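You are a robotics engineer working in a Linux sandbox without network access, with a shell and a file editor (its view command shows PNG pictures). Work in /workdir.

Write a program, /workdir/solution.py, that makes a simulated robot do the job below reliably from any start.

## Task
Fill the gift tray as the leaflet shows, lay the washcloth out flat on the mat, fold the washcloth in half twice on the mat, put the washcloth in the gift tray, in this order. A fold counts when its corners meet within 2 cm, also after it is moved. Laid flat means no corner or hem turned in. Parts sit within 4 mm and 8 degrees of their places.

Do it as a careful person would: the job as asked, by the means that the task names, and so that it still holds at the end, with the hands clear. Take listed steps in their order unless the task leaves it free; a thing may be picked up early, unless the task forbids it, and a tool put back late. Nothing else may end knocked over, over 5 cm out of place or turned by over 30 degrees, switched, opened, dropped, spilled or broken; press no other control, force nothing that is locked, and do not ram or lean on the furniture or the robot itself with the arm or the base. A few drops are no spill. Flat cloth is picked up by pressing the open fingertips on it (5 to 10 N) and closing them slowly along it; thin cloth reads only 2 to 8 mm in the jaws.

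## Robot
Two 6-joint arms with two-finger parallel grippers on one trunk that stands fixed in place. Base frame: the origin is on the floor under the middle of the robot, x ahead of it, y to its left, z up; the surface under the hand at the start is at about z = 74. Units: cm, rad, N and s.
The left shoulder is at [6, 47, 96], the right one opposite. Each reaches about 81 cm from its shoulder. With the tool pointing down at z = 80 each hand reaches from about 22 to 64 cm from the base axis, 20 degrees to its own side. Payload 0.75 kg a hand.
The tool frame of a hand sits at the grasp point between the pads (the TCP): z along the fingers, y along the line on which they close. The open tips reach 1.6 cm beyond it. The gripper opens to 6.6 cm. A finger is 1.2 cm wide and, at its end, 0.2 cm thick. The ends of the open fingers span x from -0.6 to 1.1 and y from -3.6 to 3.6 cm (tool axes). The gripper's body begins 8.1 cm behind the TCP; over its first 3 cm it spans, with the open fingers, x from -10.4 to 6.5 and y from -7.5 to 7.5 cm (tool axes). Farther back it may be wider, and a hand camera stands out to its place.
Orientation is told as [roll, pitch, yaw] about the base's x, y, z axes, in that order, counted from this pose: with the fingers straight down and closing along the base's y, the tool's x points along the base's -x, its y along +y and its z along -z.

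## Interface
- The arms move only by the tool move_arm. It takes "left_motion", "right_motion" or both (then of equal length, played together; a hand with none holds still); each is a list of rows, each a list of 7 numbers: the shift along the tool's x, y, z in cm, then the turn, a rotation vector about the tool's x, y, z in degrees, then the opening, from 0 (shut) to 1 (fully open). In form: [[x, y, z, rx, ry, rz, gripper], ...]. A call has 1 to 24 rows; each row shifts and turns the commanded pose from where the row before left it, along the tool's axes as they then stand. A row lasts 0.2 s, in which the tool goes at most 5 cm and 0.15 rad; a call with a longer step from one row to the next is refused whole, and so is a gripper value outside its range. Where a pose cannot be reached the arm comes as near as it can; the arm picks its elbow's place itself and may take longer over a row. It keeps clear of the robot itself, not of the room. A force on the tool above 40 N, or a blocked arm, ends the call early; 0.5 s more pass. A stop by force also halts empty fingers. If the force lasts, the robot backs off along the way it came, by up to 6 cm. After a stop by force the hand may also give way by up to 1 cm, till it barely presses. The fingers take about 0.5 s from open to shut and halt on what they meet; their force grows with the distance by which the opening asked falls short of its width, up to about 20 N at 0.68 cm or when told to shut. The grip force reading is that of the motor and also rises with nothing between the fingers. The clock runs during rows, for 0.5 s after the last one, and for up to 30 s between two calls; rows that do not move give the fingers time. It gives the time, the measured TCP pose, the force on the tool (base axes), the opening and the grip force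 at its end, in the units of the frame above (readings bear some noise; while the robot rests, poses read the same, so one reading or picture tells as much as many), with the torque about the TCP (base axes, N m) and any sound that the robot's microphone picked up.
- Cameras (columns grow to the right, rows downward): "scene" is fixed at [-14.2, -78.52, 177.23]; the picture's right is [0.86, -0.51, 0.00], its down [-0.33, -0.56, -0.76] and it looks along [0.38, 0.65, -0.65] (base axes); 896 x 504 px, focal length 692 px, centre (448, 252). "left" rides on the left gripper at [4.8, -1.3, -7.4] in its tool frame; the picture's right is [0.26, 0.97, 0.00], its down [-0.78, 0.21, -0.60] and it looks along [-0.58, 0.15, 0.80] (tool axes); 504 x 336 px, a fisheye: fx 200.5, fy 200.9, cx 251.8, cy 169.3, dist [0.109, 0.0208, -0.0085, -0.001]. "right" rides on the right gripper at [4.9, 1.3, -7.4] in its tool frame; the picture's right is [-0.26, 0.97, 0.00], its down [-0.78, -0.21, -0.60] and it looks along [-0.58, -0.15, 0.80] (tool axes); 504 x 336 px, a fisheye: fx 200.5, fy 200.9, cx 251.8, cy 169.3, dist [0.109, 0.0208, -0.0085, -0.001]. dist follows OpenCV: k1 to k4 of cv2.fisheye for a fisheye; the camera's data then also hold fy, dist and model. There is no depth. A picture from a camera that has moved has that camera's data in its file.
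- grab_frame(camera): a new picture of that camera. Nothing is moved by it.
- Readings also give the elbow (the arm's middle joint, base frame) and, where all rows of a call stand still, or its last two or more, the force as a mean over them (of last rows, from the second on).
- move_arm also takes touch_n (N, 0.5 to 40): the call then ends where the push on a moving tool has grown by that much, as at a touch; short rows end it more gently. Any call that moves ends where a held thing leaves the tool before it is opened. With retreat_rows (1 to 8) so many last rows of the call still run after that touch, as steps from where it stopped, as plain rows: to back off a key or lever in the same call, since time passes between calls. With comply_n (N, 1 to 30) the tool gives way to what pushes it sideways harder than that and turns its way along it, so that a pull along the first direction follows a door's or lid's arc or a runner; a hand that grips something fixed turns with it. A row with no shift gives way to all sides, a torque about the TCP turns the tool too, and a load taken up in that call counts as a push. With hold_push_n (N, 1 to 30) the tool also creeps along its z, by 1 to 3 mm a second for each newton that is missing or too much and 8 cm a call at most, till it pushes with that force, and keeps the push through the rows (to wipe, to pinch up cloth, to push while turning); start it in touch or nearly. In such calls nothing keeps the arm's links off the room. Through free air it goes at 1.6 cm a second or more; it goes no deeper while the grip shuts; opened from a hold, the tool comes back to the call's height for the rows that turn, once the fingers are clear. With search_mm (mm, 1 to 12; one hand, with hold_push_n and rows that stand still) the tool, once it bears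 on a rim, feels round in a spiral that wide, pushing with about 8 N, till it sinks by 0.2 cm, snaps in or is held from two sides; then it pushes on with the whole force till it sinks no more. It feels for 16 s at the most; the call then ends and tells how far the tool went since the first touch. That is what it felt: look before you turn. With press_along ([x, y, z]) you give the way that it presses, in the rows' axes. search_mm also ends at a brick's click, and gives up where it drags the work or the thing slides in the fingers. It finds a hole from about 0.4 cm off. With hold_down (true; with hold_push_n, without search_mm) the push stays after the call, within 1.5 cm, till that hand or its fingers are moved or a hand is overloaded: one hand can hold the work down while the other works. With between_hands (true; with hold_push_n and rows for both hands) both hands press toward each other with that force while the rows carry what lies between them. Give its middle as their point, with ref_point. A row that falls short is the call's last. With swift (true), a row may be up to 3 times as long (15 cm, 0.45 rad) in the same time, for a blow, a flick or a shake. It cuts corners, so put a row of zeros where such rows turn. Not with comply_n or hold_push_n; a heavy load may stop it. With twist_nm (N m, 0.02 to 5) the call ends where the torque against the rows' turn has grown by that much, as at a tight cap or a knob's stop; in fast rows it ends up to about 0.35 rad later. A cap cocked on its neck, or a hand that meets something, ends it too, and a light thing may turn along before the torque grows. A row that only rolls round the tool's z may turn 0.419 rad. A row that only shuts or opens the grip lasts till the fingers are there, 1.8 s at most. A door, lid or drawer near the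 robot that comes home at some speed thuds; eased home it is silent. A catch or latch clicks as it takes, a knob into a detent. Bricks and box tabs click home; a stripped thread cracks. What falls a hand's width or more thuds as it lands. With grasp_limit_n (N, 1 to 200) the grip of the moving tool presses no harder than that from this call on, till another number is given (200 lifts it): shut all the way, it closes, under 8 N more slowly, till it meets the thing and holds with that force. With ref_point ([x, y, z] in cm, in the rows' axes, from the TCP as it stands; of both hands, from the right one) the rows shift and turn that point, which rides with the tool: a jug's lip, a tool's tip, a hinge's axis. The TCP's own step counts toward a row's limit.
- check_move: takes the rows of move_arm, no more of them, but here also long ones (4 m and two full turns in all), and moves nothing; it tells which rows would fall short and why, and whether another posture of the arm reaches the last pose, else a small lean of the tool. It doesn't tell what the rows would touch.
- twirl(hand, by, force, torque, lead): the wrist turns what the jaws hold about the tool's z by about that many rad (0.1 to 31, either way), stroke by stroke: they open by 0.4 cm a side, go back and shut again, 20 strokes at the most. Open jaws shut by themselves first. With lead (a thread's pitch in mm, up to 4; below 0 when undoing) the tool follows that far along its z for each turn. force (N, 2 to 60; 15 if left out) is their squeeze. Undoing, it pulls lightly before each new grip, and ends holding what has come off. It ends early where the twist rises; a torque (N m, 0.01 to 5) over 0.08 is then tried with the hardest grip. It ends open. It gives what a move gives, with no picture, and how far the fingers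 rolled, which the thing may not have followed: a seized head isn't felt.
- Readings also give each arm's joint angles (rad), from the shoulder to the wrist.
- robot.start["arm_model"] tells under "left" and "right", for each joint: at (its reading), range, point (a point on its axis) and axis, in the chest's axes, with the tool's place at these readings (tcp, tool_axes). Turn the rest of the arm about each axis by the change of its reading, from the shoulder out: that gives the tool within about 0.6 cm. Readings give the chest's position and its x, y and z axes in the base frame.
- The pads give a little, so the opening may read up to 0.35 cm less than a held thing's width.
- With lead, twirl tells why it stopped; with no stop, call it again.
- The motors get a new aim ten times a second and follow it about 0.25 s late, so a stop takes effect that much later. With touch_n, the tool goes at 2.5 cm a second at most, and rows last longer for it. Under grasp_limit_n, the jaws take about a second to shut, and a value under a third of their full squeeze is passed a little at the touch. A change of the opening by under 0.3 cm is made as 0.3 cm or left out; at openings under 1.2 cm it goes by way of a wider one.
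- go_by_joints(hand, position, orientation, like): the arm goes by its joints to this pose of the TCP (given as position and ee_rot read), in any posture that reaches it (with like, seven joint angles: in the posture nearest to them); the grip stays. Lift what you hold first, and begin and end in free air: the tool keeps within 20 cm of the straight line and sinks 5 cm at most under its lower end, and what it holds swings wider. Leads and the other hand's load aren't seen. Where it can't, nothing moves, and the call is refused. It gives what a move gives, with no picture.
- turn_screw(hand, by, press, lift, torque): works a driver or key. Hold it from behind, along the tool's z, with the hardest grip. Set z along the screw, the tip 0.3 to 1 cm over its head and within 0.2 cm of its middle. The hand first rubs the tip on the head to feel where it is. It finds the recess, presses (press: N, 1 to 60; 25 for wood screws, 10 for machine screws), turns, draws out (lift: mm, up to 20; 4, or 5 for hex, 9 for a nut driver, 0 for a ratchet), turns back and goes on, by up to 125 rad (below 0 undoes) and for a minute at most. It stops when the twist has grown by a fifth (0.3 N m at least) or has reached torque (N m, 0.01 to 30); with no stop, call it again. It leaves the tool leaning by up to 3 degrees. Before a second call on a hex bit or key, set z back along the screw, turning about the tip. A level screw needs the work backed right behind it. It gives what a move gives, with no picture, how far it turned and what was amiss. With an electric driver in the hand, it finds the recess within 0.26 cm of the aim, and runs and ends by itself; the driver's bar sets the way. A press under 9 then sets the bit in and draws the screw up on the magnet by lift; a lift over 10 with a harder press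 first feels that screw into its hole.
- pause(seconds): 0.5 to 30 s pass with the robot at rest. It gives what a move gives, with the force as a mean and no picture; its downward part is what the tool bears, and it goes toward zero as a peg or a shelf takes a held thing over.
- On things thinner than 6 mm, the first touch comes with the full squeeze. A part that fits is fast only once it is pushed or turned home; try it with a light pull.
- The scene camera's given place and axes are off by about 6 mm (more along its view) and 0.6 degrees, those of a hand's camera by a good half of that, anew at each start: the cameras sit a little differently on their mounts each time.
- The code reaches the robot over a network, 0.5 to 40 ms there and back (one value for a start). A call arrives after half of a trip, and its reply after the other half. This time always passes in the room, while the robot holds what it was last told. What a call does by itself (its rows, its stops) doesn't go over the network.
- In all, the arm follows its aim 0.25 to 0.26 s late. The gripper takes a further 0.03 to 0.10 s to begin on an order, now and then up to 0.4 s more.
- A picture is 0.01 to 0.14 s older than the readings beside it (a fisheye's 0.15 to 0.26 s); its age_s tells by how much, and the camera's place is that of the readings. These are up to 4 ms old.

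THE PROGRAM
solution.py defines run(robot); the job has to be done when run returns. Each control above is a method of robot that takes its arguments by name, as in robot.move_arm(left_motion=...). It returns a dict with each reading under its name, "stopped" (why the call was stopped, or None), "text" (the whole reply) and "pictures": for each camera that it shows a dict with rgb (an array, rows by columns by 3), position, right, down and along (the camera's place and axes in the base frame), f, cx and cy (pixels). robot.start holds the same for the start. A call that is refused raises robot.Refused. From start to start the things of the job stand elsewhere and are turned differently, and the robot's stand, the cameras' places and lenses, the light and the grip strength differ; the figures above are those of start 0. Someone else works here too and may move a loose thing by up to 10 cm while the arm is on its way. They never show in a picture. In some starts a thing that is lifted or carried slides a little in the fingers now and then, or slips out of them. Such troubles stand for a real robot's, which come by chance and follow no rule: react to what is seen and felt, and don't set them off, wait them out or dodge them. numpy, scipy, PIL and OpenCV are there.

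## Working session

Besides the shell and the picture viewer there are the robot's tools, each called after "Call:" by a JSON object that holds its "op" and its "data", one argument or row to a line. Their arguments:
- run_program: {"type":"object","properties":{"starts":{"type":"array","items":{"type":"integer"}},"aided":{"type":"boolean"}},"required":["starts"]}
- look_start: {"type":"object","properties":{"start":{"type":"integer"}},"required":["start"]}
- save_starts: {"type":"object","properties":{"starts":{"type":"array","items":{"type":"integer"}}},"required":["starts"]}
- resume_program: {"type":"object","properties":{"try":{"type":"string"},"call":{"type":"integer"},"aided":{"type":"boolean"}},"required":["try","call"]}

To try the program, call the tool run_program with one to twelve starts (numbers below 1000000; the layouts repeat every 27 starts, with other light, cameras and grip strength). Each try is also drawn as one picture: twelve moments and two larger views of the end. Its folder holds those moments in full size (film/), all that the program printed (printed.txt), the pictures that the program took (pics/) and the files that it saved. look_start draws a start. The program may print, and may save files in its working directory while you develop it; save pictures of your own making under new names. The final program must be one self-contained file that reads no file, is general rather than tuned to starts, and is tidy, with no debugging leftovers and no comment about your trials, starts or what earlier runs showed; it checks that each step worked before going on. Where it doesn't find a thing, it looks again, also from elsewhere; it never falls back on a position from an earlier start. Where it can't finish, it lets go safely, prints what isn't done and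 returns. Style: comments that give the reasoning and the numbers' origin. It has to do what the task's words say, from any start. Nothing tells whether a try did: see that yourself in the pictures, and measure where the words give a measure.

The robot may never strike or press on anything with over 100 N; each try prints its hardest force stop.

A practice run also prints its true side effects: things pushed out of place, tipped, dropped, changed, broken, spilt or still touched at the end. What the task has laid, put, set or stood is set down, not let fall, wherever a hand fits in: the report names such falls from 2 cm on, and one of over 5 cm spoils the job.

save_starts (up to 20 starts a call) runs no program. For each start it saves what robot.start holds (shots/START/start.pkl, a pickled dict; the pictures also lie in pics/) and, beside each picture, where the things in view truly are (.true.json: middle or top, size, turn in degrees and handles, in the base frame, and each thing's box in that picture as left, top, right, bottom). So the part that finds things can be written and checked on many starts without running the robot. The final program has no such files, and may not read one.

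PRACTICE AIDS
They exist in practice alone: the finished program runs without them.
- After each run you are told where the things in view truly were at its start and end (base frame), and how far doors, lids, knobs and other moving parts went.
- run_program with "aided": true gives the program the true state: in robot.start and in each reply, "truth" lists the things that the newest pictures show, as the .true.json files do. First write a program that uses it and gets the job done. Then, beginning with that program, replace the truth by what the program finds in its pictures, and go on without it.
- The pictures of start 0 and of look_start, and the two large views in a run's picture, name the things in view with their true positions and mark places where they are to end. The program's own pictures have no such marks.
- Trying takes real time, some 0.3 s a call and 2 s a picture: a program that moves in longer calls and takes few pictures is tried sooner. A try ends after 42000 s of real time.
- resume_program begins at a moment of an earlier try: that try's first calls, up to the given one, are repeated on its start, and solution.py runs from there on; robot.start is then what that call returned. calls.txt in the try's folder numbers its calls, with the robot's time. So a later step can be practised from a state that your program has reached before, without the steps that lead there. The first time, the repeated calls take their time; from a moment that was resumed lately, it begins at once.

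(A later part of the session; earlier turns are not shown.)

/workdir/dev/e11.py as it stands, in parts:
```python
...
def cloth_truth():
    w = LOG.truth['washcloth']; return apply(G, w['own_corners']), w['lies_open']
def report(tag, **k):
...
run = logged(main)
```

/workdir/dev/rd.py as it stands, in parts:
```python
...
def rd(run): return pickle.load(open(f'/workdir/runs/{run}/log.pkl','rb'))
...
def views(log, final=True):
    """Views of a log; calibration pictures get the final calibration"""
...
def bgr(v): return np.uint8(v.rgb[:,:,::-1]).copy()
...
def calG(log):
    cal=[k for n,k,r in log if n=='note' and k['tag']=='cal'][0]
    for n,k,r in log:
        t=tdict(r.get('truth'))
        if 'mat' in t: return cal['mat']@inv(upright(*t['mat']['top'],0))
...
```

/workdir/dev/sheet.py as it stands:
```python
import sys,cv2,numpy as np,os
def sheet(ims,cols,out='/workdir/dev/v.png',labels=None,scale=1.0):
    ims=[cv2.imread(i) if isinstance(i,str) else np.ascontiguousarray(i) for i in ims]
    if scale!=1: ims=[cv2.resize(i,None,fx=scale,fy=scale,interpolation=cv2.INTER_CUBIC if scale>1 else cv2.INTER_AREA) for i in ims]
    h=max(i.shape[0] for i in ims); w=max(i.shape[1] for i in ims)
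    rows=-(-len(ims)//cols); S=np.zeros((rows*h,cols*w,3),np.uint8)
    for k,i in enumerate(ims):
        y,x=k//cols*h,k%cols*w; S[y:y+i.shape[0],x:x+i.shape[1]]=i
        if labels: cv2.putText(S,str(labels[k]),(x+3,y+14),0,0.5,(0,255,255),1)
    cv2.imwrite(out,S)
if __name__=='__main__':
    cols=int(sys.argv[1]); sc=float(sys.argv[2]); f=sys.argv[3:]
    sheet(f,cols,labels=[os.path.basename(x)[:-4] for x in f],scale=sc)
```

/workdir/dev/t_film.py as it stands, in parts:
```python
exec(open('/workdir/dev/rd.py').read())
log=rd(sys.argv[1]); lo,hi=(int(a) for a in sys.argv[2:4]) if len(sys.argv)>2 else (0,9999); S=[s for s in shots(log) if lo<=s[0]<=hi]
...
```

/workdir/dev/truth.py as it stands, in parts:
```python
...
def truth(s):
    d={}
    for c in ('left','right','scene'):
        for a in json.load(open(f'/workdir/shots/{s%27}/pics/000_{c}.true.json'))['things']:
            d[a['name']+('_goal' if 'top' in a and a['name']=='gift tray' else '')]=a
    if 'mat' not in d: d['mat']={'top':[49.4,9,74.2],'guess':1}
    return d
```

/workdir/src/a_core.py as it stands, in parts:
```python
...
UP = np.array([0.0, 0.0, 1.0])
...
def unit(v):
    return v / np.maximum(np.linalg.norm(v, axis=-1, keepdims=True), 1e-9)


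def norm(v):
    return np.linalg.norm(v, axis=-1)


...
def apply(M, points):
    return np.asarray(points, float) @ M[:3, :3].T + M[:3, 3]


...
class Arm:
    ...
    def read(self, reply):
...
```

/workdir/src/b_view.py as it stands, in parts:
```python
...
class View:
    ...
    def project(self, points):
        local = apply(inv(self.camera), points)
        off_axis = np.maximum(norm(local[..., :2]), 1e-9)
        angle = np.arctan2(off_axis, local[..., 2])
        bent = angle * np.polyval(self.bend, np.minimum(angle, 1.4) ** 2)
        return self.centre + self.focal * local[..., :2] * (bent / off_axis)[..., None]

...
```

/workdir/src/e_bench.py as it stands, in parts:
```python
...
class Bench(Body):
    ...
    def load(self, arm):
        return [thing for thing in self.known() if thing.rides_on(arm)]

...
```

View /workdir/dev/v.png

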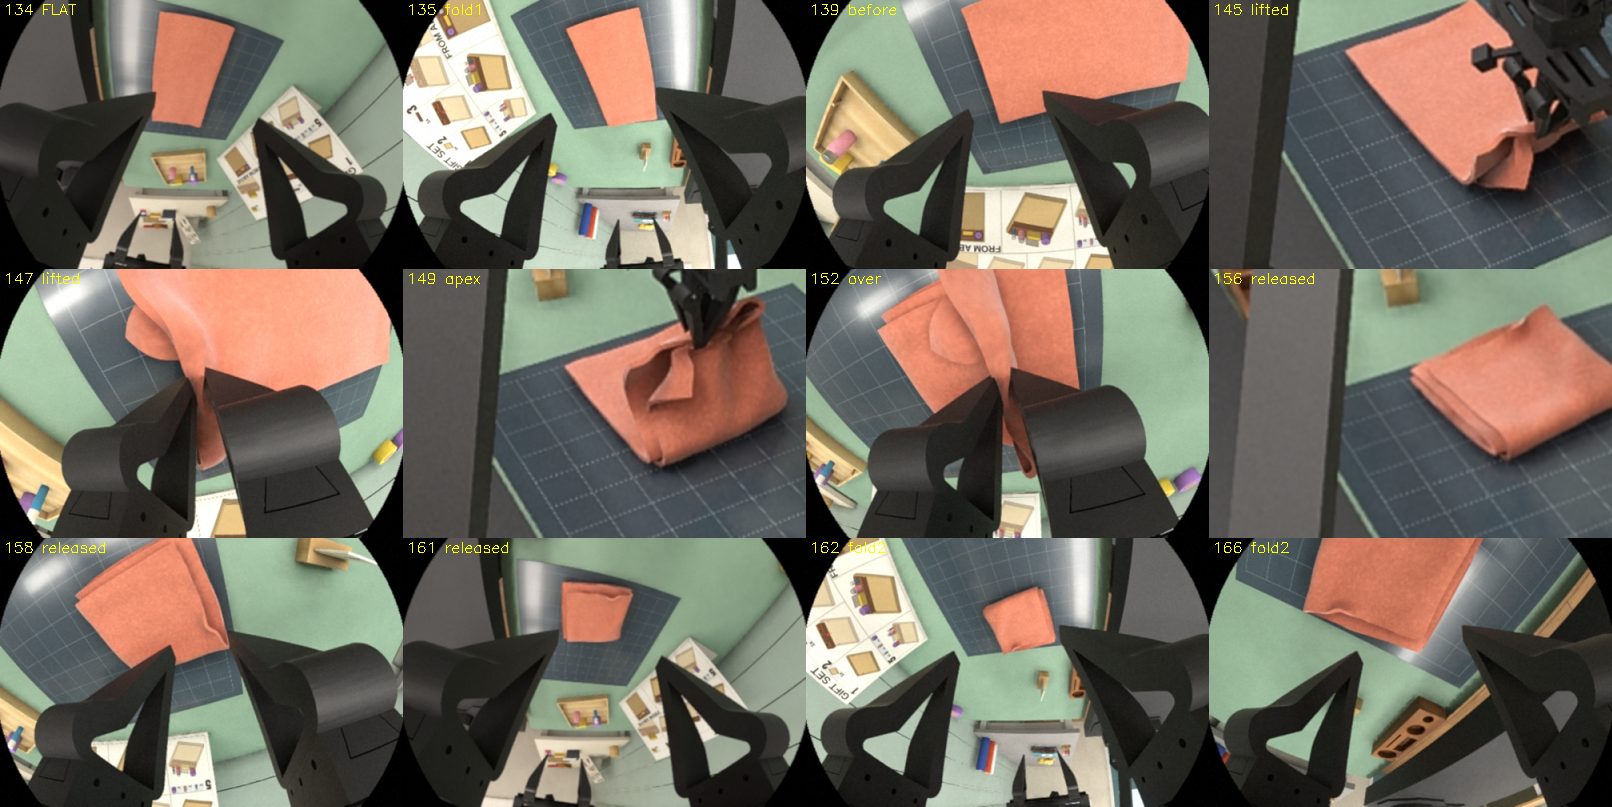

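```bash
cd /workdir && cat dev/rd.py && cat src/b_view.py | sed -n 1,200p
```

```text
import sys,pickle,glob; sys.path.insert(0,'/workdir/dev')
import os,time
SRC=sorted(glob.glob('/workdir/src/[a-y]_*.py'))
exec(''.join(open(f).read() for f in SRC))
from sheet import sheet
np.set_printoptions(precision=2,suppress=True,linewidth=200)
def rd(run): return pickle.load(open(f'/workdir/runs/{run}/log.pkl','rb'))
def calls(log): return [e for e in log if e[0] not in ('note','start')]
def tdict(tr): return {a['name']+('_goal' if 'top' in a and a['name']=='gift tray' else ''):a for a in tr or []}
def views(log, final=True):
    """Views of a log; calibration pictures get the final calibration"""
    st=log[0][2]; arms={h:Arm(h,st) for h in ('left','right')}; out=[]; tr=tdict(st.get('truth'))
    cal=[k for n,k,r in log if n=='note' and k['tag']=='cal']
    for n,k,r in log:
        if r.get('truth'): tr={**tr,**tdict(r['truth'])}
        if n=='grab_frame': pic=r['pictures'][k['camera']]
        if n=='note' and k['tag']=='view':
            a=arms[k['arm']]; a.q=k['q']; a.errors=k['errors']; a.mounts=k['mounts']; a.width=k['width']
            if final and cal and k['n']<=cal[0]['n']: a.errors=cal[0]['errors'][a.name]; a.mounts=cal[0]['mounts'][a.name]
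            v=View(pic,a.tool@a.mount(),a); v.balance(k['colour']); v.truth=tr; v.n=k['n']; v.width=a.width; out.append(v)
    return out
def bgr(v): return np.uint8(v.rgb[:,:,::-1]).copy()
def TPv(v,name): a=v.truth[name]; return upright(*a['centre'],a.get('yaw',0))
def rectify(v,F,xr,yr,res,z=0):
    X,Y=np.meshgrid(np.arange(xr[0],xr[1],res),np.arange(yr[1],yr[0],-res))
    uv=v.project(apply(F,np.stack([X,Y,np.full_like(X,z)],-1))).astype(np.float32)
    return cv2.remap(bgr(v),uv[...,0],uv[...,1],cv2.INTER_CUBIC)
def says(run, grep=''):
    for n,k,r in rd(run):
        if n=='note' and k['tag']=='say' and grep in k['text']: print(f"[{k['n']} t{k['time']:.0f}]",k['text'])
def shots(log):
    """(call number, camera, picture, scene tag)"""
    out=[]; n=0
    for i,(nm,k,r) in enumerate(log):
        if nm in('note','start'): continue
        n+=1
        if nm=='grab_frame':
            nx=log[i+1][1] if i+1<len(log) else {}
            out.append((n,k['camera'],r['pictures'][k['camera']],nx.get('name','')))
    return out
def crop(p,P,half=130):
    C=inv(camera_pose(p)); c=apply(C,P); u=np.array([p['cx'],p['cy']])+p['f']*c[:2]/c[2]; h=int(half*140/c[2])
    im=cv2.getRectSubPix(np.ascontiguousarray(p['rgb'][:,:,::-1]),(3*h,2*h),tuple(map(float,u))); return cv2.resize(im,(504,336),interpolation=cv2.INTER_CUBIC)
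def film(run,lo=0,hi=9999,cams=('scene','left','right'),cols=5,scale=0.75,P=(40,0,85),half=130,out='/workdir/dev/v.png',show=True):
    S=[s for s in shots(rd(run)) if lo<=s[0]<=hi and s[1] in cams]
    ims=[crop(p,P,half) if c=='scene' else p['rgb'][:,:,::-1] for n,c,p,t in S]; lab=[f'{run[-2:]} {n} {c[0]} {t}' for n,c,p,t in S]
    if show: sheet(ims,cols,labels=lab,scale=scale,out=out)
    return ims,lab
TN={'tray':'gift tray','insert':'wooden insert','candle':'lavender candle','bottle':'bath salts bottle','lip balm':'lip balm','soap':'honey soap','card':'gift card','card rest':'card rest'}
SHAPES=[TRAY,INSERT,CANDLE,BOTTLE,BALM,SOAP,CARD,REST]
def calG(log):
    cal=[k for n,k,r in log if n=='note' and k['tag']=='cal'][0]
    for n,k,r in log:
        t=tdict(r.get('truth'))
        if 'mat' in t: return cal['mat']@inv(upright(*t['mat']['top'],0))
def truepose(tr,sh,G):
    a=tr[TN[sh.name]]; return G@upright(*a['centre'],a['yaw'])@pose((0,0,-a['size'][2]/2))


# ---------------------------------------------------------------------------
# Pictures
# ---------------------------------------------------------------------------

def finger_solids(width, margin=0.0):
    """Convex hulls of both fingers in the tool frame, as half spaces
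    (normal, offset): a taper and the knuckle, fitted to their outlines."""
    solids = []
    for side in (1, -1):
        gap = width / 2
        taper = [[0, -side, 0, -gap], [0, 0, 1, TIP], [1, 0, 0.11, 1.4], [-1, 0, 0.13, 0.65],
                 [0, side, 0.38, gap + 0.86], [0, 0, -1, 7]]
        knuckle = [[0, -side, 0, -gap - 0.5], [0, side, 0, gap + 3.9], [0, 0, 1, -3.0],
                   [1, 0, -0.28, 2.97], [-1, 0, 0, 2.2], [0, 0, -1, 9]]
        solids += [np.array(solid, float) + [0, 0, 0, margin] for solid in (taper, knuckle)]
    return solids


def entry(origin, directions, solid):
    """How far rays go till they enter a convex solid (inf where they miss it)."""
    rate = directions @ solid[:, :3].T
    t = (solid[:, 3] - solid[:, :3] @ origin) / np.where(np.abs(rate) < 1e-9, 1e-9, rate)
    near, far = np.where(rate < 0, t, 0).max(-1), np.where(rate >= 0, t, np.inf).min(-1)
    return np.where(near < far, near, np.inf)


def sample(image, pixels):
    """Bilinear values at an array of (column, row); zero outside the image."""
    flat = np.float32(pixels).reshape(-1, 2)
    padded = np.pad(flat, ((0, -len(flat) % 1024 + 1024), (0, 0))).reshape(-1, 1024, 2)
    values = cv2.remap(np.float32(image), padded, None, cv2.INTER_LINEAR)
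    return values.reshape(-1, *image.shape[2:])[:len(flat)].reshape(pixels.shape[:-1] + image.shape[2:])


def disc(radius):
    return cv2.getStructuringElement(cv2.MORPH_ELLIPSE, (2 * radius + 1,) * 2)


class View:
    """One picture of a hand's fisheye camera and where it was taken from."""

    def __init__(self, picture, camera, arm):
        self.rgb = np.float32(picture["rgb"])
        self.focal = np.array([picture["f"], picture["fy"]])
        self.centre = np.array([picture["cx"], picture["cy"]])
        self.bend = np.r_[picture["dist"][::-1], 1.0]
        self.camera, self.arm, self.q, self.tool = camera, arm, arm.q.copy(), arm.tool
        rows, columns = self.rgb.shape[:2]
        self.pixels = np.stack(np.meshgrid(np.arange(columns), np.arange(rows)), -1)
        # Usable pixels: inside the lens circle, above the gripper's rail (which
        # crosses the lowest 45 rows) and clear of the fingers.
        coarse = self.pixels[::2, ::2]
        mount = arm.mount()
        directions = self.own_rays(coarse) @ mount[:3, :3].T
        fingers = np.any([np.isfinite(entry(mount[:3, 3], directions, solid))
                          for solid in finger_solids(arm.width, 0.08)], axis=0)
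        self.fingers = cv2.resize(np.uint8(fingers), (columns, rows), interpolation=cv2.INTER_NEAREST) > 0
        self.lens = (norm(self.pixels - self.centre) < 245) & (self.pixels[..., 1] < rows - 45)
        self.clear = self.lens & ~self.fingers

    @property
    def eye(self):
        return self.camera[:3, 3]

    def own_rays(self, pixels):
        flat = (np.asarray(pixels, float) - self.centre) / self.focal
        bent = angle = np.maximum(norm(flat), 1e-9)
        for _ in range(10):
            angle = bent / np.polyval(self.bend, np.minimum(angle, 1.4) ** 2)
        return np.concatenate([flat * (np.sin(angle) / bent)[..., None], np.cos(angle)[..., None]], -1)

    def rays(self, pixels):
        return self.own_rays(pixels) @ self.camera[:3, :3].T

    def project(self, points):
        local = apply(inv(self.camera), points)
        off_axis = np.maximum(norm(local[..., :2]), 1e-9)
        angle = np.arctan2(off_axis, local[..., 2])
        bent = angle * np.polyval(self.bend, np.minimum(angle, 1.4) ** 2)
        return self.centre + self.focal * local[..., :2] * (bent / off_axis)[..., None]

    def on_level(self, pixels, z):
        """Where the pixels' rays meet the height z (far off if they never do)."""
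        rays = self.rays(pixels)
        return self.eye + rays * ((z - self.eye[2]) / np.minimum(rays[..., 2], -1e-3))[..., None]

    def at(self, image, points):
        return sample(image, self.project(points))

    def find_table_colour(self):
        """The table is the commonest bright hue within the arms' reach."""
        floor = self.on_level(self.pixels, TABLE)
        near = self.clear & (np.abs(floor[..., 0] - 42) < 22) & (np.abs(floor[..., 1]) < 60)
        colours = cv2.blur(self.rgb, (5, 5))[near] + 1
        colours = colours[colours[:, 1] > 1.04 * colours[:, 0]]
        greenness = colours[:, 1] ** 2 / (colours[:, 0] * colours[:, 2])
        return np.median(colours[greenness > np.percentile(greenness, 90) ** 0.7], axis=0)

    def balance(self, table_colour):
        """Takes out the camera's cast by the table's colour. In logs of red/green and
        blue/green, grey then lies at (0.18, 0.12) and each colour on a ray from it."""
        self.smooth = cv2.GaussianBlur(self.rgb, (0, 0), 0.8)
        logs = np.log((self.smooth + 2) / (table_colour + 2))
        red, blue = logs[..., 0] - logs[..., 1] - 0.18, logs[..., 2] - logs[..., 1] - 0.12
        # In a bright picture red is the first to clip; it may then be up to 30 % higher.
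        clipped = (self.smooth[..., 0] > 250) & (self.smooth[..., 2] < 225)
        red = red + np.log([1.0, 1.15, 1.3], dtype=np.float32)[:, None, None] * clipped
        self.hue, self.chroma, self.light = np.degrees(np.arctan2(blue, red)), np.hypot(red, blue), logs[..., 1]
        self.masks = {}

    def mask(self, colour):
        if colour not in self.masks:
            hue, spread, weakest, strongest, darkest, lightest = COLOURS[colour]
            fits = (np.abs(wrap(self.hue - hue)) <= spread) & (self.chroma >= weakest) & (self.chroma < strongest)
            fits = fits.any(0) & (self.light > darkest) & (self.light < lightest)
            if colour == "white":   # where red has clipped, pale wood differs from white only in blue
                fits = np.where(self.smooth[..., 0] > 250, self.smooth[..., 2] > 248, fits)
            self.masks[colour] = fits & self.clear
        return self.masks[colour]

    def moved_to(self, tool):
        """This picture's frame at another pose of the hand, to foresee what it would show."""
        view = copy.copy(self)
        view.tool, view.camera = tool, tool @ self.arm.mount()
        return view


# Hue and its spread, then the ranges of chroma and of light (log, against the
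# table), measured on the things in bright and dim light.
COLOURS = {
    "table": (-146, 30, 0.11, 0.4, -0.75, 9),
    "mat": (140, 35, 0.05, 0.4, -9, -0.2),
    "cloth": (-18, 14, 0.24, 9, -1.5, 9),
    "walnut": (-43, 10, 0.26, 9, -1.9, 0),
    "wood": (-67, 15, 0.1, 0.5, -1.0, 9),
    "any wood": (-57, 25, 0.1, 9, -1.9, 9),   # the tray with the insert in it
    "yellow": (-86, 16, 0.36, 9, -0.8, 9),
    "purple": (58, 16, 0.18, 9, -1.2, 9),
    "pink": (15, 18, 0.13, 9, -0.8, 9),
    "blue": (160, 16, 0.25, 9, -0.9, 9),
    "white": (0, 180, 0, 0.1, -0.35, 9),
}


# ---------------------------------------------------------------------------
# Fitting shapes to the edges in pictures
# ---------------------------------------------------------------------------

def polyline(corners, spacing=0.25, closed=True):
    """Points along a polygon, each with its tangent, clear of the corners."""
    corners = np.array(corners, float)
    ends = np.roll(corners, -1, axis=0) if closed else corners[1:]
    parts = []
    for a, b in zip(corners, ends):
        count = max(2, int(norm(b - a) / spacing))
        shares = (np.arange(count) + 0.75) / (count + 0.5)
        parts.append(np.c_[a + shares[:, None] * (b - a), np.tile(unit(b - a), (count, 1))])
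    return np.vstack(parts)


def rectangle(x, y, length, width, z):
    """Corners, anticlockwise from above."""
    return np.array([[x + i * length / 2, y + j * width / 2, z] for i, j in ((-1, -1), (1, -1), (1, 1), (-1, 1))])


def find_edges(view, M, edges, image, reach, kind="step", least=3.0):
    """Looks across model edges for the image's own. Returns the model points
    that found one, with its pixel and normal.

    kind: "step" is any change of colour, "drop" a fall from an edge's left to
    its right, "ridge" a thin bright line.
    """
    pixels = view.project(apply(M, edges[:, :3]))
    along = unit(view.project(apply(M, edges[:, :3] + 0.02 * edges[:, 3:6])) - pixels)
    across = np.c_[-along[:, 1], along[:, 0]]
    offsets = np.arange(-np.ceil(reach) - 2, np.ceil(reach) + 2.1, 0.5)
    grid = pixels[:, None] + across[:, None] * offsets[:, None]
    profile = sum(sample(image, grid + k * along[:, None]) for k in (-1, 0, 1)) / 3
    clear = sample(view.clear, grid) > 0.99
    clear = clear[:, :-8] & clear[:, 4:-4] & clear[:, 8:]
    if kind == "ridge":
        score = profile[:, 4:-4] - np.maximum(profile[:, :-8], profile[:, 8:])
    else:
        score = profile[:, 2:-6] - profile[:, 6:-2]
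        score = norm(score) if kind == "step" else score
    offsets = offsets[4:-4]
    peaks = (score[:, 1:-1] >= score[:, :-2]) & (score[:, 1:-1] > score[:, 2:]) & clear[:, 1:-1]
    # A near edge counts for more than a far one of the same strength.
    ranking = np.where(peaks, score[:, 1:-1] * np.exp(-(offsets[1:-1] / reach) ** 2), 0)
    best, rows = ranking.argmax(1) + 1, np.arange(len(edges))
    a, b, c = (score[rows, best + k] for k in (-1, 0, 1))
    found = (ranking.max(1, initial=0) > 0) & (b > least)
    offset = offsets[best] + 0.25 * (a - c) / np.minimum(a - 2 * b + c, -1e-6)
    return edges[found, :3], (pixels + across * offset[:, None])[found], across[found]


def fit_edges(sightings, M, prior, spread, scale):
    """Robust Gauss-Newton fit of the pose M to (view, offset, points, pixels,
```

```bash
cd /workdir && cat > dev/t_zoom.py <<'EOF'
exec(open('/workdir/dev/rd.py').read())
# usage: t_zoom.py half cols run:n[:corner] ...  zoom on the own corners in the hand picture of call n
half=float(sys.argv[1]); cols=int(sys.argv[2]); ims=[]; lab=[]; cache={}
for a in sys.argv[3:]:
    run,ns,*c=a.split(':')
    if run not in cache:
        log=rd(run); cache[run]=(views(log),calG(log))
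    V,G=cache[run]
    for n in ns.split(','):
        v=[v for v in V if v.n<=int(n)][-1]; C=apply(G,v.truth['washcloth']['own_corners']); P=C[int(c[0])] if c else C.mean(0)
        z=unit(P-v.eye); x=unit(np.cross(z,UP)) if z[2]>-0.97 else v.camera[:3,0]; y=np.cross(z,x); N=400
        g=np.linspace(-half,half,N); X,Y=np.meshgrid(g,g); uv=v.project(P+X[...,None]*x+Y[...,None]*y).astype(np.float32)
        im=cv2.remap(bgr(v),uv[...,0],uv[...,1],cv2.INTER_CUBIC)
        for k,p in enumerate(C):
            d=p-v.eye; q=d*((P-v.eye)@z)/(d@z)+v.eye-P; cv2.circle(im,(int((q@x/half+1)*N/2),int((q@y/half+1)*N/2)),2,[(255,0,0),(0,160,0),(0,0,0),(255,255,0)][np.argsort(np.argsort(C[:,2]))[k]],-1)
        ims.append(im); lab.append(f'{run[-3:]} {v.n} d{norm(P-v.eye):.0f} el{np.degrees(np.arcsin(-z[2])):.0f}')
W=np.zeros((400*((len(ims)+cols-1)//cols),400*cols,3),np.uint8)
for k,(im,l) in enumerate(zip(ims,lab)):
    cv2.putText(im,l,(4,16),0,0.55,(0,255,255),1); W[k//cols*400:k//cols*400+400,k%cols*400:k%cols*400+400]=im
cv2.imwrite('/workdir/dev/v.png',W)
EOF
python3 dev/t_zoom.py 5 4 022_start227:158,161,162,166 022_start226:263,271 022_start234:166,174,184 022_start242:211,219,229
```

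```text
bash: 13017 Killed                     python3 dev/t_zoom.py 5 4 022_start227:158,161,162,166 022_start226:263,271 022_start234:166,174,184 022_start242:211,219,229
```

View /workdir/dev/v.png

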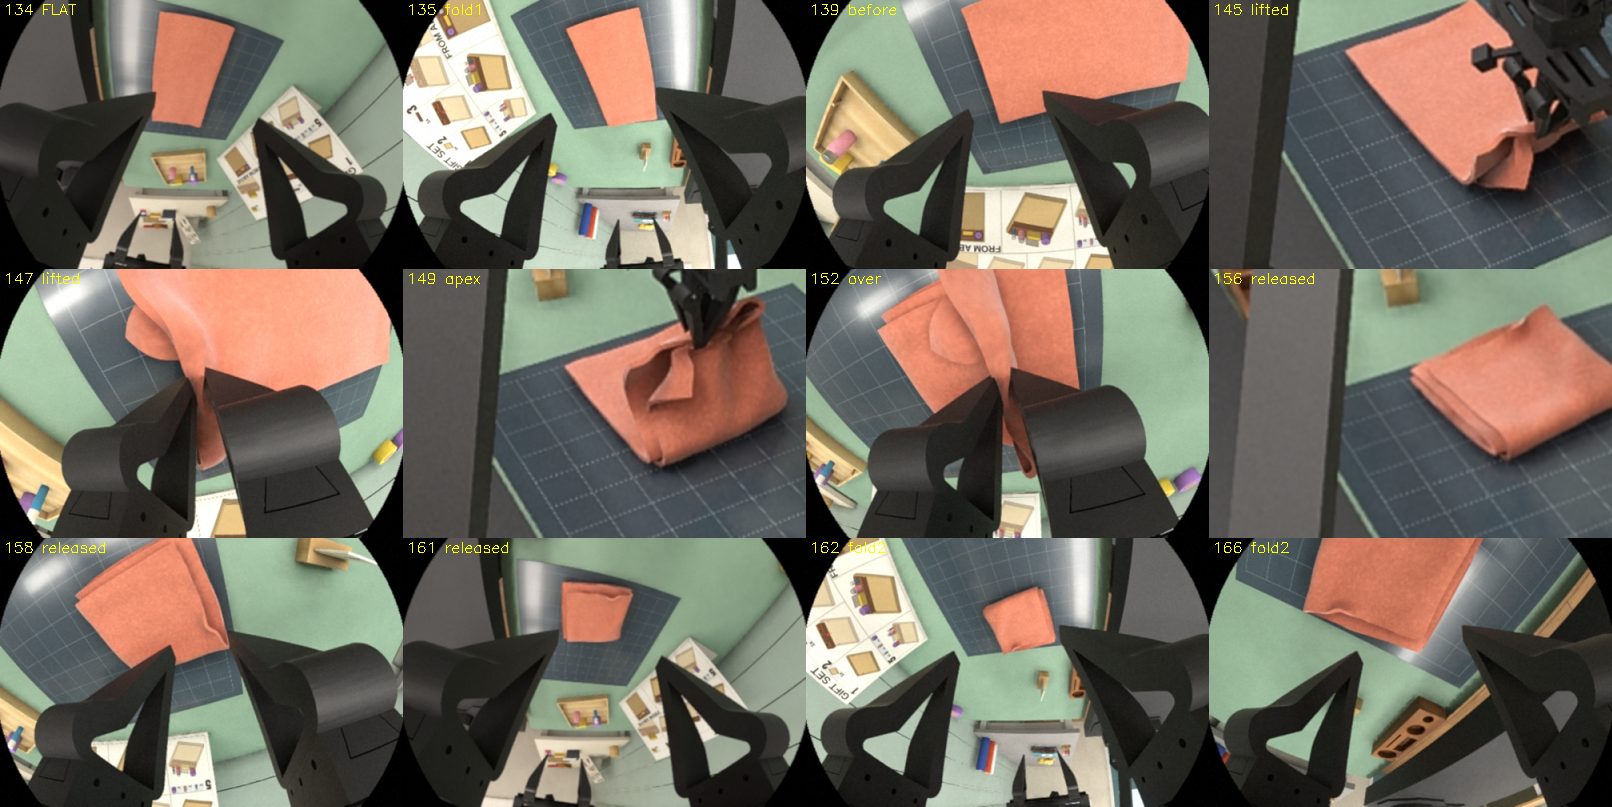

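```bash
cd /workdir && python3 - <<'EOF'
s=open('dev/rd.py').read()
s=s.replace("def views(log, final=True):","def views(log, final=True, only=None):").replace("        if n=='note' and k['tag']=='view':\n","        if n=='note' and k['tag']=='view' and (only is None or k['n'] in only):\n")
open('dev/rd.py','w').write(s)
s=open('dev/t_zoom.py').read()
s=s.replace("""    if run not in cache:
        log=rd(run); cache[run]=(views(log),calG(log))
    V,G=cache[run]
""","""    log=rd(run); N_=[k['n'] for n,k,r in log if n=='note' and k['tag']=='view']
    V,G=views(log,only=[max(m for m in N_ if m<=int(n)) for n in ns.split(',')]),calG(log)
""")
open('dev/t_zoom.py','w').write(s)
EOF
python3 dev/t_zoom.py 5 4 022_start227:158,161,162,166 022_start226:263,271 022_start234:166,174,184 022_start242:211,219,229
```

```text
(no output)
```

View /workdir/dev/v.png

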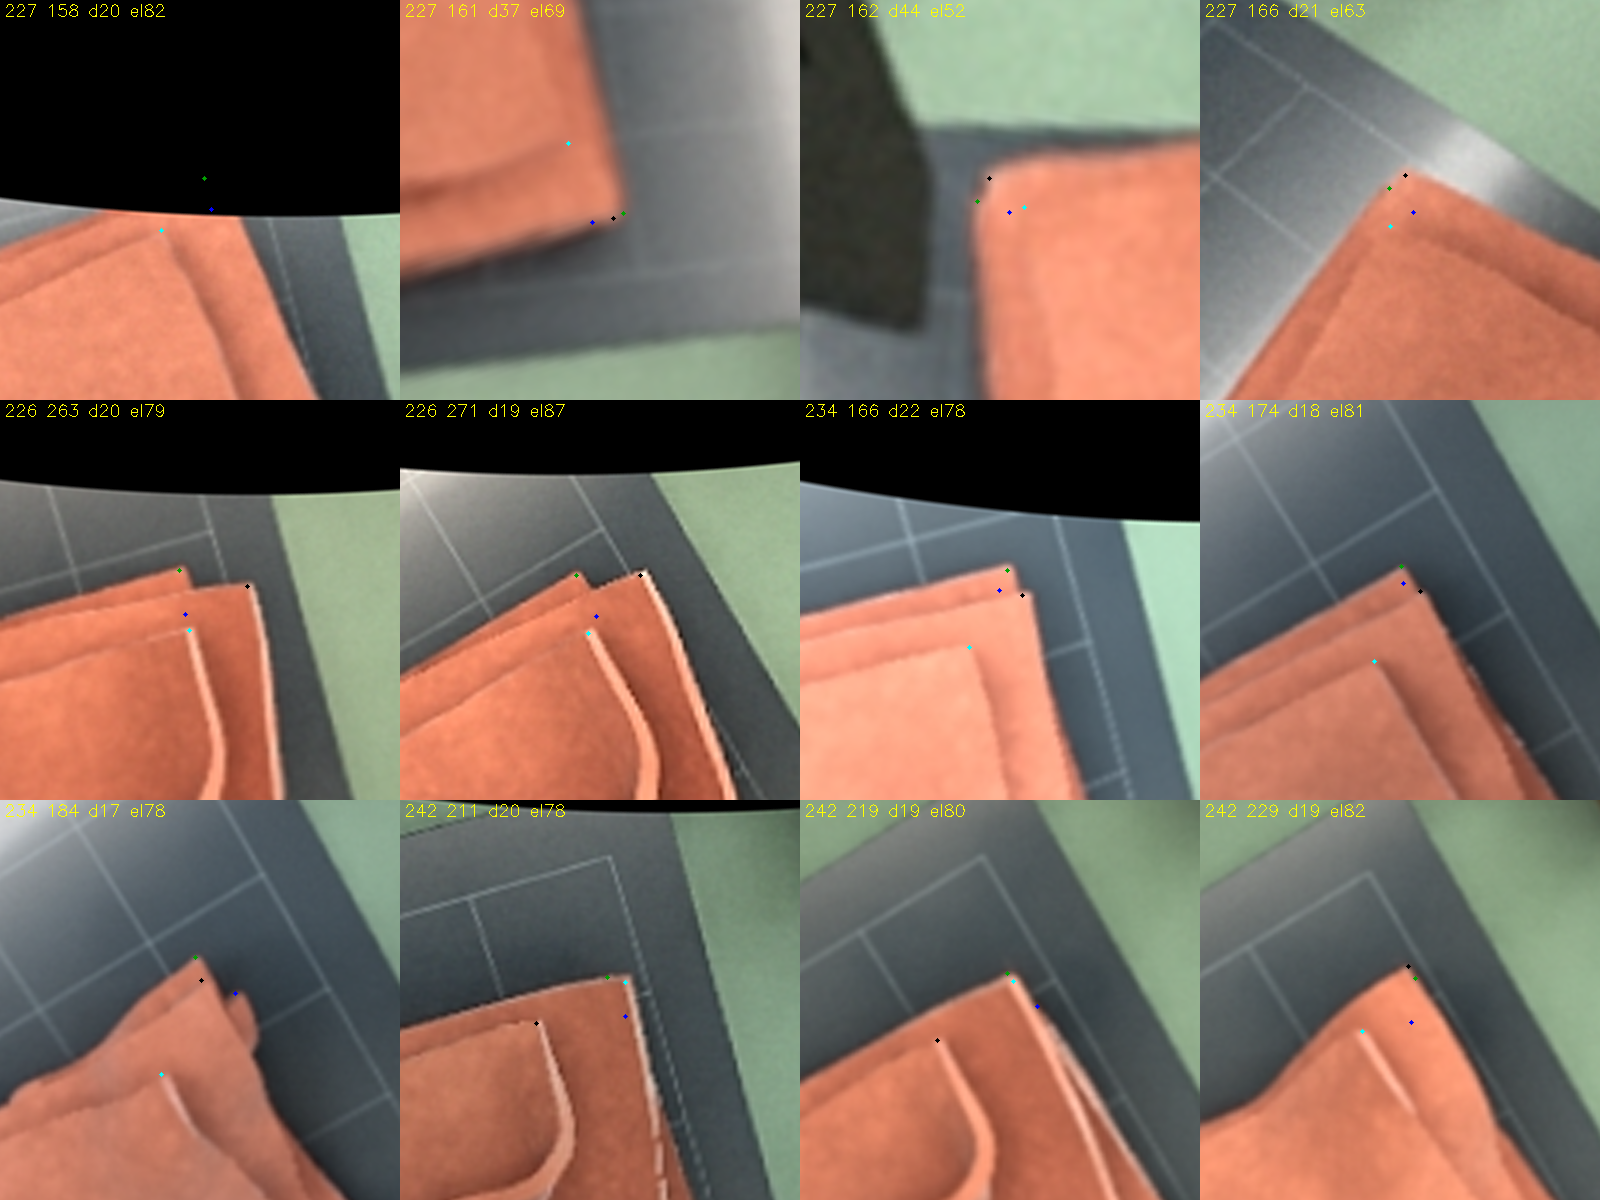

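```bash
cd /workdir && cat > /tmp/f.py <<'EOF'
import sys,pickle,numpy as np,glob
np.set_printoptions(precision=1,suppress=True,linewidth=220)
for f in sorted(glob.glob('/workdir/runs/022_*/log.pkl')):
    log=pickle.load(open(f,'rb'))
    for i,(name,k,r) in enumerate(log):
        if name=='note' and k['tag']=='state':
            if k['name']=='before': g=k['grasp']; v=k['variant']
            if k['name']=='pressed':
                nx=[e for e in log[i:] if e[0]=='move_arm'][0][2]
                print(f[-11:-8],v,g,*[f"{a[0]} {t[:2].round()} z{t[2]-74.2:.2f} F{F.round()}" for (a,t),F in zip(k['tips'].items(),k['F'])],'->',(nx['stopped'] or '')[17:150].replace('the force on the tool passed its limit',''))
EOF
python3 /tmp/f.py
```

```text
217 V1 (4.6, 0.7, 10, -0.5) l [31.  4.] z0.63 F[-7. 17. 24.] r [30. -6.] z0.62 F[ -5. -12.  21.] -> (right hand):  at 40 N (the readings are from after the stop); the commanded pose is now the me
217 V2 (5.0, 0.6, 17, -0.5) l [31.  3.] z0.97 F[-9. 12. 26.] r [30. -7.] z0.92 F[-10. -18.  34.] -> (right hand):  at 44 N (the readings are from after the stop); the commanded pose is now the me
217 V2 (6.0, 0.7, 12, -0.6) l [29.  3.] z0.86 F[-5. 15. 28.] r [28. -7.] z0.82 F[ -8. -17.  32.] -> (right hand):  at 61 N (the readings are from after the stop); the commanded pose is now the me
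218 V2 (4.6, 0.7, 10, -0.5) l [30.  3.] z0.52 F[-6. 12. 18.] r [29. -6.] z0.60 F[ -3. -12.  23.] -> 
218 V1 (5.0, 0.6, 17, -0.5) l [31.  4.] z0.88 F[-8. 14. 26.] r [30. -7.] z0.91 F[-11. -16.  32.] -> (right hand):  at 40 N (the readings are from after the stop); the commanded pose is now the me
226 V3 (4.6, 0.7, 10, -0.5) r [ 36. -16.] z0.38 F[-4. -6. 20.] -> 
227 V3 (4.6, 0.7, 10, -0.5) r [ 38. -21.] z0.44 F[-8. -6. 22.] -> 
227 V1 (6.0, 0.7, 12, -0.6) l [31.  4.] z0.70 F[-7. 13. 28.] r [30. -7.] z0.81 F[ -8. -16.  33.] -> (right hand):  at 46 N (the readings are from after the stop); the commanded pose is now the me
227 V1 (4.6, 0.7, 10, -0.5) l [28.  4.] z0.48 F[-0.  5.  6.] r [28. -7.] z0.63 F[ -7. -15.  22.] -> 
231 V1 (4.6, 0.7, 10, -0.5) l [31.  4.] z0.49 F[-4.  7. 16.] r [30. -6.] z0.62 F[ -5. -14.  27.] -> (right hand):  at 50 N (the readings are from after the stop); the commanded pose is now the me
232 V2 (4.6, 0.7, 10, -0.5) l [33.  4.] z0.85 F[-3.  5. 18.] r [31. -6.] z0.50 F[ -4. -10.  21.] -> 
232 V2 (5.0, 0.6, 17, -0.5) l [32.  4.] z1.16 F[-4.  6. 21.] r [30. -5.] z0.85 F[ -9. -13.  27.] -> 
233 V2 (4.0, 0.6, 12, -0.9) l [31.  4.] z0.47 F[-8. 16. 26.] r [30. -6.] z0.59 F[-12. -19.  35.] -> (left hand):  at 40 N (the readings are from after the stop); the commanded pose is now the mea
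233 V3 (4.0, 0.6, 12, -0.9) r [ 38. -13.] z0.47 F[-8. -9. 26.] -> (right hand):  at 46 N (the readings are from after the stop); the commanded pose is now the me
234 V3 (5.0, 0.6, 17, -0.5) r [ 36. -13.] z0.81 F[-10. -12.  32.] -> (right hand):  at 41 N (the readings are from after the stop); the commanded pose is now the me
234 V2 (6.0, 0.7, 12, -0.6) l [31.  5.] z0.75 F[-5. 16. 27.] r [31. -7.] z0.78 F[-10. -18.  32.] -> (right hand):  at 41 N (the readings are from after the stop); the commanded pose is now the me
234 V2 (4.6, 0.7, 10, -0.5) l [28.  4.] z0.54 F[-3. 10. 17.] r [28. -8.] z0.55 F[ -9. -15.  34.] -> (right hand):  at 47 N (the readings are from after the stop); the commanded pose is now the me
242 V3 (4.0, 0.6, 12, -0.9) r [ 34. -16.] z0.47 F[-10. -12.  32.] -> (right hand):  at 53 N (the readings are from after the stop); the commanded pose is now the me
```

```bash
cd /workdir && for r in 226 227 233 234 242; do python3 dev/t_e11.py -a 022_start$r | awk '/V3/{f=1} f{print} /fold2/{f=0}' | grep -v -E "STOP|V3|pressed|fold2" | cut -c1-130; echo; done; sed -n 1,140p src/e_bench.py
```

```text
              gap 29.5 (0.3 -0.4 0.8) (0.1 -1.7 0.3) (29.6 0.0 0.9) (29.5 -1.3 0.3) [2.9 -4.9 12.0] w=[4.54]
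248 t380 shut    gap 27.5 (0.2 -2.0 3.0) (0.4 -2.5 1.5) (27.5 0.8 0.9) (27.5 -0.4 0.3) [1.9 -5.5 0.3] w=[0.99] F=[[-1, -1, 12]]
249 t382 lifted  gap 26.8 (0.7 -1.3 6.8) (1.1 -1.7 5.2) (27.3 0.9 0.9) (27.3 -0.4 0.3) [2.4 -4.9 4.4] w=[0.83]
253 t386 apex    gap 15.8 (11.9 -0.8 11.7) (11.7 -1.2 10.0) (27.3 0.9 0.9) (27.3 -0.4 0.3) [12.9 -4.3 8.9] w=[0.8]
255 t388 over    gap  7.4 (20.3 -0.3 8.4) (20.2 -0.8 6.6) (27.3 0.9 0.9) (27.3 -0.4 0.3) [21.4 -4.0 5.8] w=[0.8]
258 t391 down    gap  4.6 (23.4 0.0 4.7) (23.3 -0.6 2.7) (27.6 0.8 0.9) (27.6 -0.4 0.3) [24.4 -3.9 2.3] w=[0.8]
259 t392 opened  gap  4.0 (27.3 0.8 3.7) (23.7 -0.3 3.5) (27.4 0.9 0.8) (27.4 -0.3 0.3) [24.5 -3.7 2.2] w=[3.52]
260 t394 released gap  1.9 (28.8 0.1 2.1) (27.0 -0.4 2.8) (27.4 0.9 0.8) (27.4 -0.3 0.3) [25.4 -3.7 12.6] w=[3.52]

              gap 29.1 (-0.1 -0.0 1.4) (0.1 -1.3 0.3) (29.0 0.7 0.9) (29.0 -0.2 0.3) [2.7 -7.6 12.0] w=[4.58]
143 t195 shut    gap 29.2 (-1.5 -1.6 2.9) (-1.6 -2.9 0.3) (27.4 0.9 0.9) (27.3 -0.1 0.3) [1.5 -7.7 0.4] w=[0.92] F=[[-3, -3, 16]]
144 t197 lifted  gap 28.6 (0.8 -0.6 6.4) (-1.2 -3.9 2.5) (27.1 0.8 0.9) (27.1 -0.1 0.3) [2.3 -7.4 4.4] w=[0.59]
148 t200 apex    gap 18.5 (11.8 0.1 10.1) (9.2 -4.2 6.9) (27.1 0.8 0.9) (27.1 -0.1 0.3) [12.9 -7.0 8.9] w=[0.57]
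150 t203 over    gap 10.6 (20.8 0.6 7.1) (17.5 -3.6 4.3) (27.2 0.8 0.9) (27.1 -0.1 0.3) [21.5 -6.4 5.6] w=[0.57]
153 t206 down    gap  8.0 (24.8 0.6 4.5) (21.1 -4.0 4.5) (27.4 1.1 0.8) (27.4 0.3 0.3) [24.4 -6.4 2.3] w=[0.57]
154 t207 opened  gap  2.2 (27.4 0.8 3.1) (25.8 -0.2 3.2) (27.5 1.2 0.9) (27.5 0.3 0.3) [24.6 -6.5 2.3] w=[3.48]
155 t209 released gap  1.9 (27.8 0.9 1.3) (26.1 0.0 2.3) (27.5 1.2 0.7) (27.5 0.4 0.3) [25.5 -6.5 12.5] w=[3.48]

              gap 29.2 (0.0 -0.6 0.6) (0.1 -1.4 0.3) (29.1 -0.6 0.6) (29.2 -1.1 0.3) [2.8 -7.6 11.8] w=[3.99]
280 t411 shut    gap 29.2 (-1.9 -2.1 0.3) (-1.7 -3.0 0.3) (27.1 -0.4 0.6) (27.3 -1.0 0.3) [1.0 -7.8 0.3] w=[2.39] F=[[2, 1, 2]]
281 t413 lifted  gap 28.4 (-1.1 -2.3 5.6) (-0.9 -3.0 5.5) (27.1 -0.4 0.6) (27.3 -1.0 0.3) [2.0 -7.7 6.1] w=[0.84]
285 t416 apex    gap 17.8 (9.5 -2.5 11.9) (9.7 -3.4 11.4) (27.1 -0.4 0.6) (27.2 -1.0 0.3) [12.8 -7.9 11.1] w=[0.87]
287 t419 over    gap  8.6 (18.7 -1.9 6.5) (18.9 -2.9 6.2) (27.1 -0.4 0.6) (27.2 -1.0 0.3) [21.6 -7.9 6.5] w=[0.84]
290 t422 down    gap  6.0 (23.7 -1.4 4.4) (22.5 -3.6 4.5) (27.6 -0.5 0.6) (27.8 -1.0 0.3) [24.8 -8.1 2.7] w=[0.84]
291 t424 opened  gap  3.5 (27.9 -1.6 3.5) (25.8 -3.5 4.1) (27.5 -0.5 0.7) (27.7 -1.1 0.3) [24.8 -8.1 2.5] w=[3.5]
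292 t426 released gap  2.9 (28.9 -1.7 2.1) (26.6 -3.2 3.3) (27.5 -0.5 0.7) (27.7 -1.1 0.3) [25.6 -7.8 13.1] w=[3.53]

              gap 29.0 (-0.1 -0.1 1.2) (0.2 -1.1 0.4) (28.9 0.5 1.3) (28.8 0.1 0.3) [3.3 -5.1 12.2] w=[5.0]
151 t219 shut    gap 28.4 (0.4 -0.4 0.9) (0.7 -1.2 0.3) (28.8 0.6 1.3) (28.7 0.1 0.3) [1.8 -5.3 0.7] w=[3.92] F=[[1, 4, 2]]
152 t221 lifted  gap 26.7 (2.3 -0.4 7.2) (2.1 -1.3 6.0) (28.8 0.6 1.3) (28.7 0.1 0.3) [2.5 -5.4 5.8] w=[0.42]
156 t224 apex    gap 15.5 (14.6 -0.2 13.8) (13.5 -1.1 12.9) (28.9 0.6 1.3) (28.7 0.1 0.3) [13.5 -5.2 12.5] w=[0.4]
158 t227 over    gap  6.7 (23.0 0.2 8.2) (22.3 -0.8 7.2) (28.9 0.6 1.3) (28.7 0.1 0.3) [22.0 -4.9 7.6] w=[0.4]
161 t230 down    gap  4.9 (27.0 0.1 4.4) (24.5 -1.6 5.0) (28.9 0.6 1.2) (28.7 0.1 0.3) [25.3 -4.8 3.5] w=[0.4]
162 t231 opened  gap  5.5 (28.8 -0.2 2.8) (23.7 -1.5 4.8) (28.9 0.6 1.2) (28.7 0.1 0.3) [25.6 -4.8 3.6] w=[3.5]
163 t234 released gap  2.3 (29.0 -0.1 1.5) (27.2 -1.0 2.2) (28.9 0.6 1.0) (28.7 0.1 0.3) [26.3 -4.7 14.5] w=[3.52]

              gap 29.4 (0.2 -0.4 0.5) (0.2 -1.9 0.5) (29.3 -0.6 0.7) (29.5 -1.8 0.3) [2.5 -2.8 11.7] w=[4.0]
196 t266 shut    gap 27.3 (-0.3 -0.5 0.7) (0.2 -1.6 0.5) (26.8 0.6 0.7) (27.0 -0.5 0.3) [1.1 -3.2 0.4] w=[3.77] F=[[2, 1, 3]]
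197 t268 lifted  gap 26.4 (0.6 -1.1 7.1) (1.7 -2.1 6.7) (26.8 0.6 0.7) (27.0 -0.5 0.3) [2.1 -3.3 6.1] w=[0.67]
201 t272 apex    gap 15.9 (11.2 -0.2 8.2) (12.2 -1.3 7.6) (26.8 0.6 0.7) (27.1 -0.5 0.3) [12.4 -2.5 6.9] w=[0.67]
203 t274 over    gap  7.4 (19.8 0.4 6.2) (20.8 -0.7 5.6) (26.8 0.6 0.7) (27.1 -0.5 0.3) [21.0 -1.9 5.0] w=[0.67]
206 t277 down    gap  4.8 (23.2 0.4 3.3) (24.2 -0.7 2.9) (27.7 0.4 0.6) (27.8 -0.7 0.3) [24.5 -1.9 2.3] w=[0.67]
207 t278 opened  gap  2.8 (26.4 0.8 3.7) (25.2 0.0 2.3) (27.7 0.5 0.7) (27.9 -0.7 0.3) [24.8 -1.9 2.3] w=[3.44]
208 t280 released gap  2.6 (27.7 0.6 2.4) (25.4 0.2 2.3) (27.6 0.6 0.6) (27.8 -0.6 0.3) [25.2 -1.8 12.3] w=[3.44]



# ---------------------------------------------------------------------------
# Looking for things, moving among them, taking them and setting them down
# ---------------------------------------------------------------------------

def hand_solids(width, margin):
    """Fingers and body of a hand; the camera stands out at the body's front."""
    return finger_solids(width, margin) + [
        box_solid((-10.4 - margin, -7.5 - margin, -25), (6.5 + margin, 7.5 + margin, -8.1 + margin)),
        box_solid((2, -3.5, -12), (7.0 + margin, 3.5, -6.5 + margin))]


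def inside(points, solids):
    return np.any([(points @ solid[:, :3].T <= solid[:, 3]).all(-1) for solid in solids], axis=0)


def backed(M, distance):
    return M @ pose((0, 0, -distance))


class Grip:
    """A way to hold a thing: a point between the fingertips in its frame, the
    direction (yaw) in which the jaws close, what they then read and how far they open
    before, a tilt about the line of closing, and how far the tips reach past the point."""

    def __init__(self, point, closing, width, opening, tilt=0.0, bite=0.0):
        R = rot(np.radians(tilt) * heading(closing)) @ spin(closing - 90) @ DOWN_AXES
        self.tool = pose(point - R @ (TIPS - UP * bite), R)
        self.width, self.opening, self.cost = width, opening, 0.0


# For each shape, best first: the height of the fingertips above its foot, the
# direction of closing, its width there and the opening. In its place the insert
# stands 1.1 cm above the rim, and the gifts have neighbours along x, but for the
# soap, which has the card along y. The tips end 1.3 cm or more above the insert.
GRIPS = {INSERT: [(2.1, 90, 5.8, 6.6)], REST: [(0.9, 90, 3.2, 5.0)],
         CARD: [(3.4, 90, 0.25, 3.0), (4.6, 0, 6.0, 6.6)], SOAP: [(2.9, 0, 6.0, 6.6), (2.9, 90, 2.2, 4.2)],
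         CANDLE: [(2.9, 90, 4.2, 6.2)], BOTTLE: [(3.3, 90, 3.2, 5.2)], BALM: [(3.6, 90, 1.7, 3.8)]}


def grips(shape, places):
    """The grips with level jaws and fingers from above at all of a thing's places,
    the most upright first. Past 50 degrees the hand's body would touch the table."""
    found = []
    for rank, (height, closing, width, opening) in enumerate(GRIPS[shape]):
        # On a thing that lies, the tips reach past its middle as far as the table allows.
        room = apply(places[0], UP * height)[2] - apply(places[0], shape.points)[:, 2].min()
        for flip, tilt in itertools.product((0, 180), range(-90, 91, 5)):
            lean = lean_of(places[0] @ Grip(UP * height, closing + flip, width, opening, tilt).tool)
            bite = min(0.9, room - 0.15 - np.sin(np.radians(lean))) * (lean_of(places[0]) > 45)
            grip = Grip(UP * height, closing + flip, width, opening, tilt, max(0.0, bite))
            tools = [place @ grip.tool for place in places]
            grip.cost = max(map(lean_of, tools)) / 10 + 10 * rank
            if all(M[2, 2] < 0 and lean_of(M) <= 51 and abs(M[2, 1]) < 0.4 for M in tools):
                found.append(grip)
    return sorted(found, key=lambda grip: grip.cost)


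# The arm strays by 2 to 3 mm even on a short way, and the seats leave 1.5 to 2 mm
# in all. So a part comes in tilted and short of its seat: its low side dips in,
# meets the far wall and draws the light tray along, till the high side drops in too.
# The slopes along x and y (degrees) are about two thirds of those that would jam.
ENTRY_SLOPES = {INSERT: (3, 4.5), CARD: (6, 12), SOAP: (7, 7), CANDLE: (10, 10), BOTTLE: (13, 13), BALM: (18, 18)}
ENTRY_SHORT, ENTRY_PAST = 0.28, 0.2


class Entry:
    """A sweep of a part over its seat in a level direction, in the axes of the seat's rim."""

    def __init__(self, shape, way):
        self.way = np.sign(way) if shape.period else unit(way)
        self.slope = np.radians(ENTRY_SLOPES[shape]) * self.way[:2]
        self.start = -ENTRY_SHORT * self.way
        dips = np.abs(self.slope) * shape.size[:2] / 2
        # A block goes across first, so that its long sides guide it while it goes along.
        self.legs = [self.way * (0, 1, 0), self.way * (1, 0, 0)] if shape.period else [self.way]
        # The height of the foot's middle when it lands, and of its high side above that.
        self.landing, self.dip = (dips[0] - dips[1], dips[0]) if shape.period else (0.0, norm(dips))

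    def at(self, place, z, shares=(1, 1)):
        return pose(place * (1, 1, 0) + UP * z, rot(np.cross(UP, np.r_[self.slope * shares, 0])))


# The share of a thing's edge points that a true fit has at least, where it is not 0.45.
LEAST_SHARE = {TRAY: 0.3, CARD: 0.3, INSERT: 0.55}


class Bench(Body):
    """The robot with what it knows of its table."""

    def __init__(self, robot):
        super().__init__(robot)
        self.things = {shape: Thing(shape) for shape in (TRAY, INSERT, REST, CARD, SOAP, CANDLE, BOTTLE, BALM)}
        self.mat = None
        self.cloth_points = np.zeros((0, 3))

    def known(self, *but):
        return [thing for thing in self.things.values() if thing.offset is not None and thing not in but]

    def load(self, arm):
        return [thing for thing in self.known() if thing.rides_on(arm)]

    def floor(self, point):
        on_mat = np.abs(apply(inv(self.mat), point)[:2]).max() < MAT_HALF
        return MAT_TOP if on_mat else TABLE

    def other(self, arm):
        return self.right if arm is self.left else self.left

    def nearest(self, point):
        return self.left if point[1] > 0 else self.right

    # ---- moving

    def obstacles(self, *but):
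        return np.vstack([np.zeros((0, 3))] + [thing.points for thing in self.known(*but)])

    @staticmethod
    def clashes(M, solids, points):
        """Whether solids in the tool frame would hold any of the points at the pose M."""
        return inside(apply(inv(M), points[norm(points - M[:3, 3]) < 22]), solids).any()

    def solids(self, arm, width, margin):
        """The hand and a box round each thing that it carries, in the tool frame."""
        solids = hand_solids(width, margin)
        for thing in self.load(arm):
            to_thing = inv(thing.pose) @ arm.tool
            box = box_solid(thing.shape.low - margin, thing.shape.high + margin)
            solids.append(np.c_[box[:, :3] @ to_thing[:3, :3], box[:, 3] - box[:, :3] @ to_thing[:3, 3]])
        return solids

    def move(self, arm, *path, **options):
        arrived = super().move(arm, *path, **options)
        self.check_hold(arm)
        return arrived

    def travel(self, arm, goal, opening=None, speed=25.0):
        """Goes up, across and down to a pose. A load goes no higher than it takes to
        clear the things on the way: what slips from a low hand does not fall far."""
```

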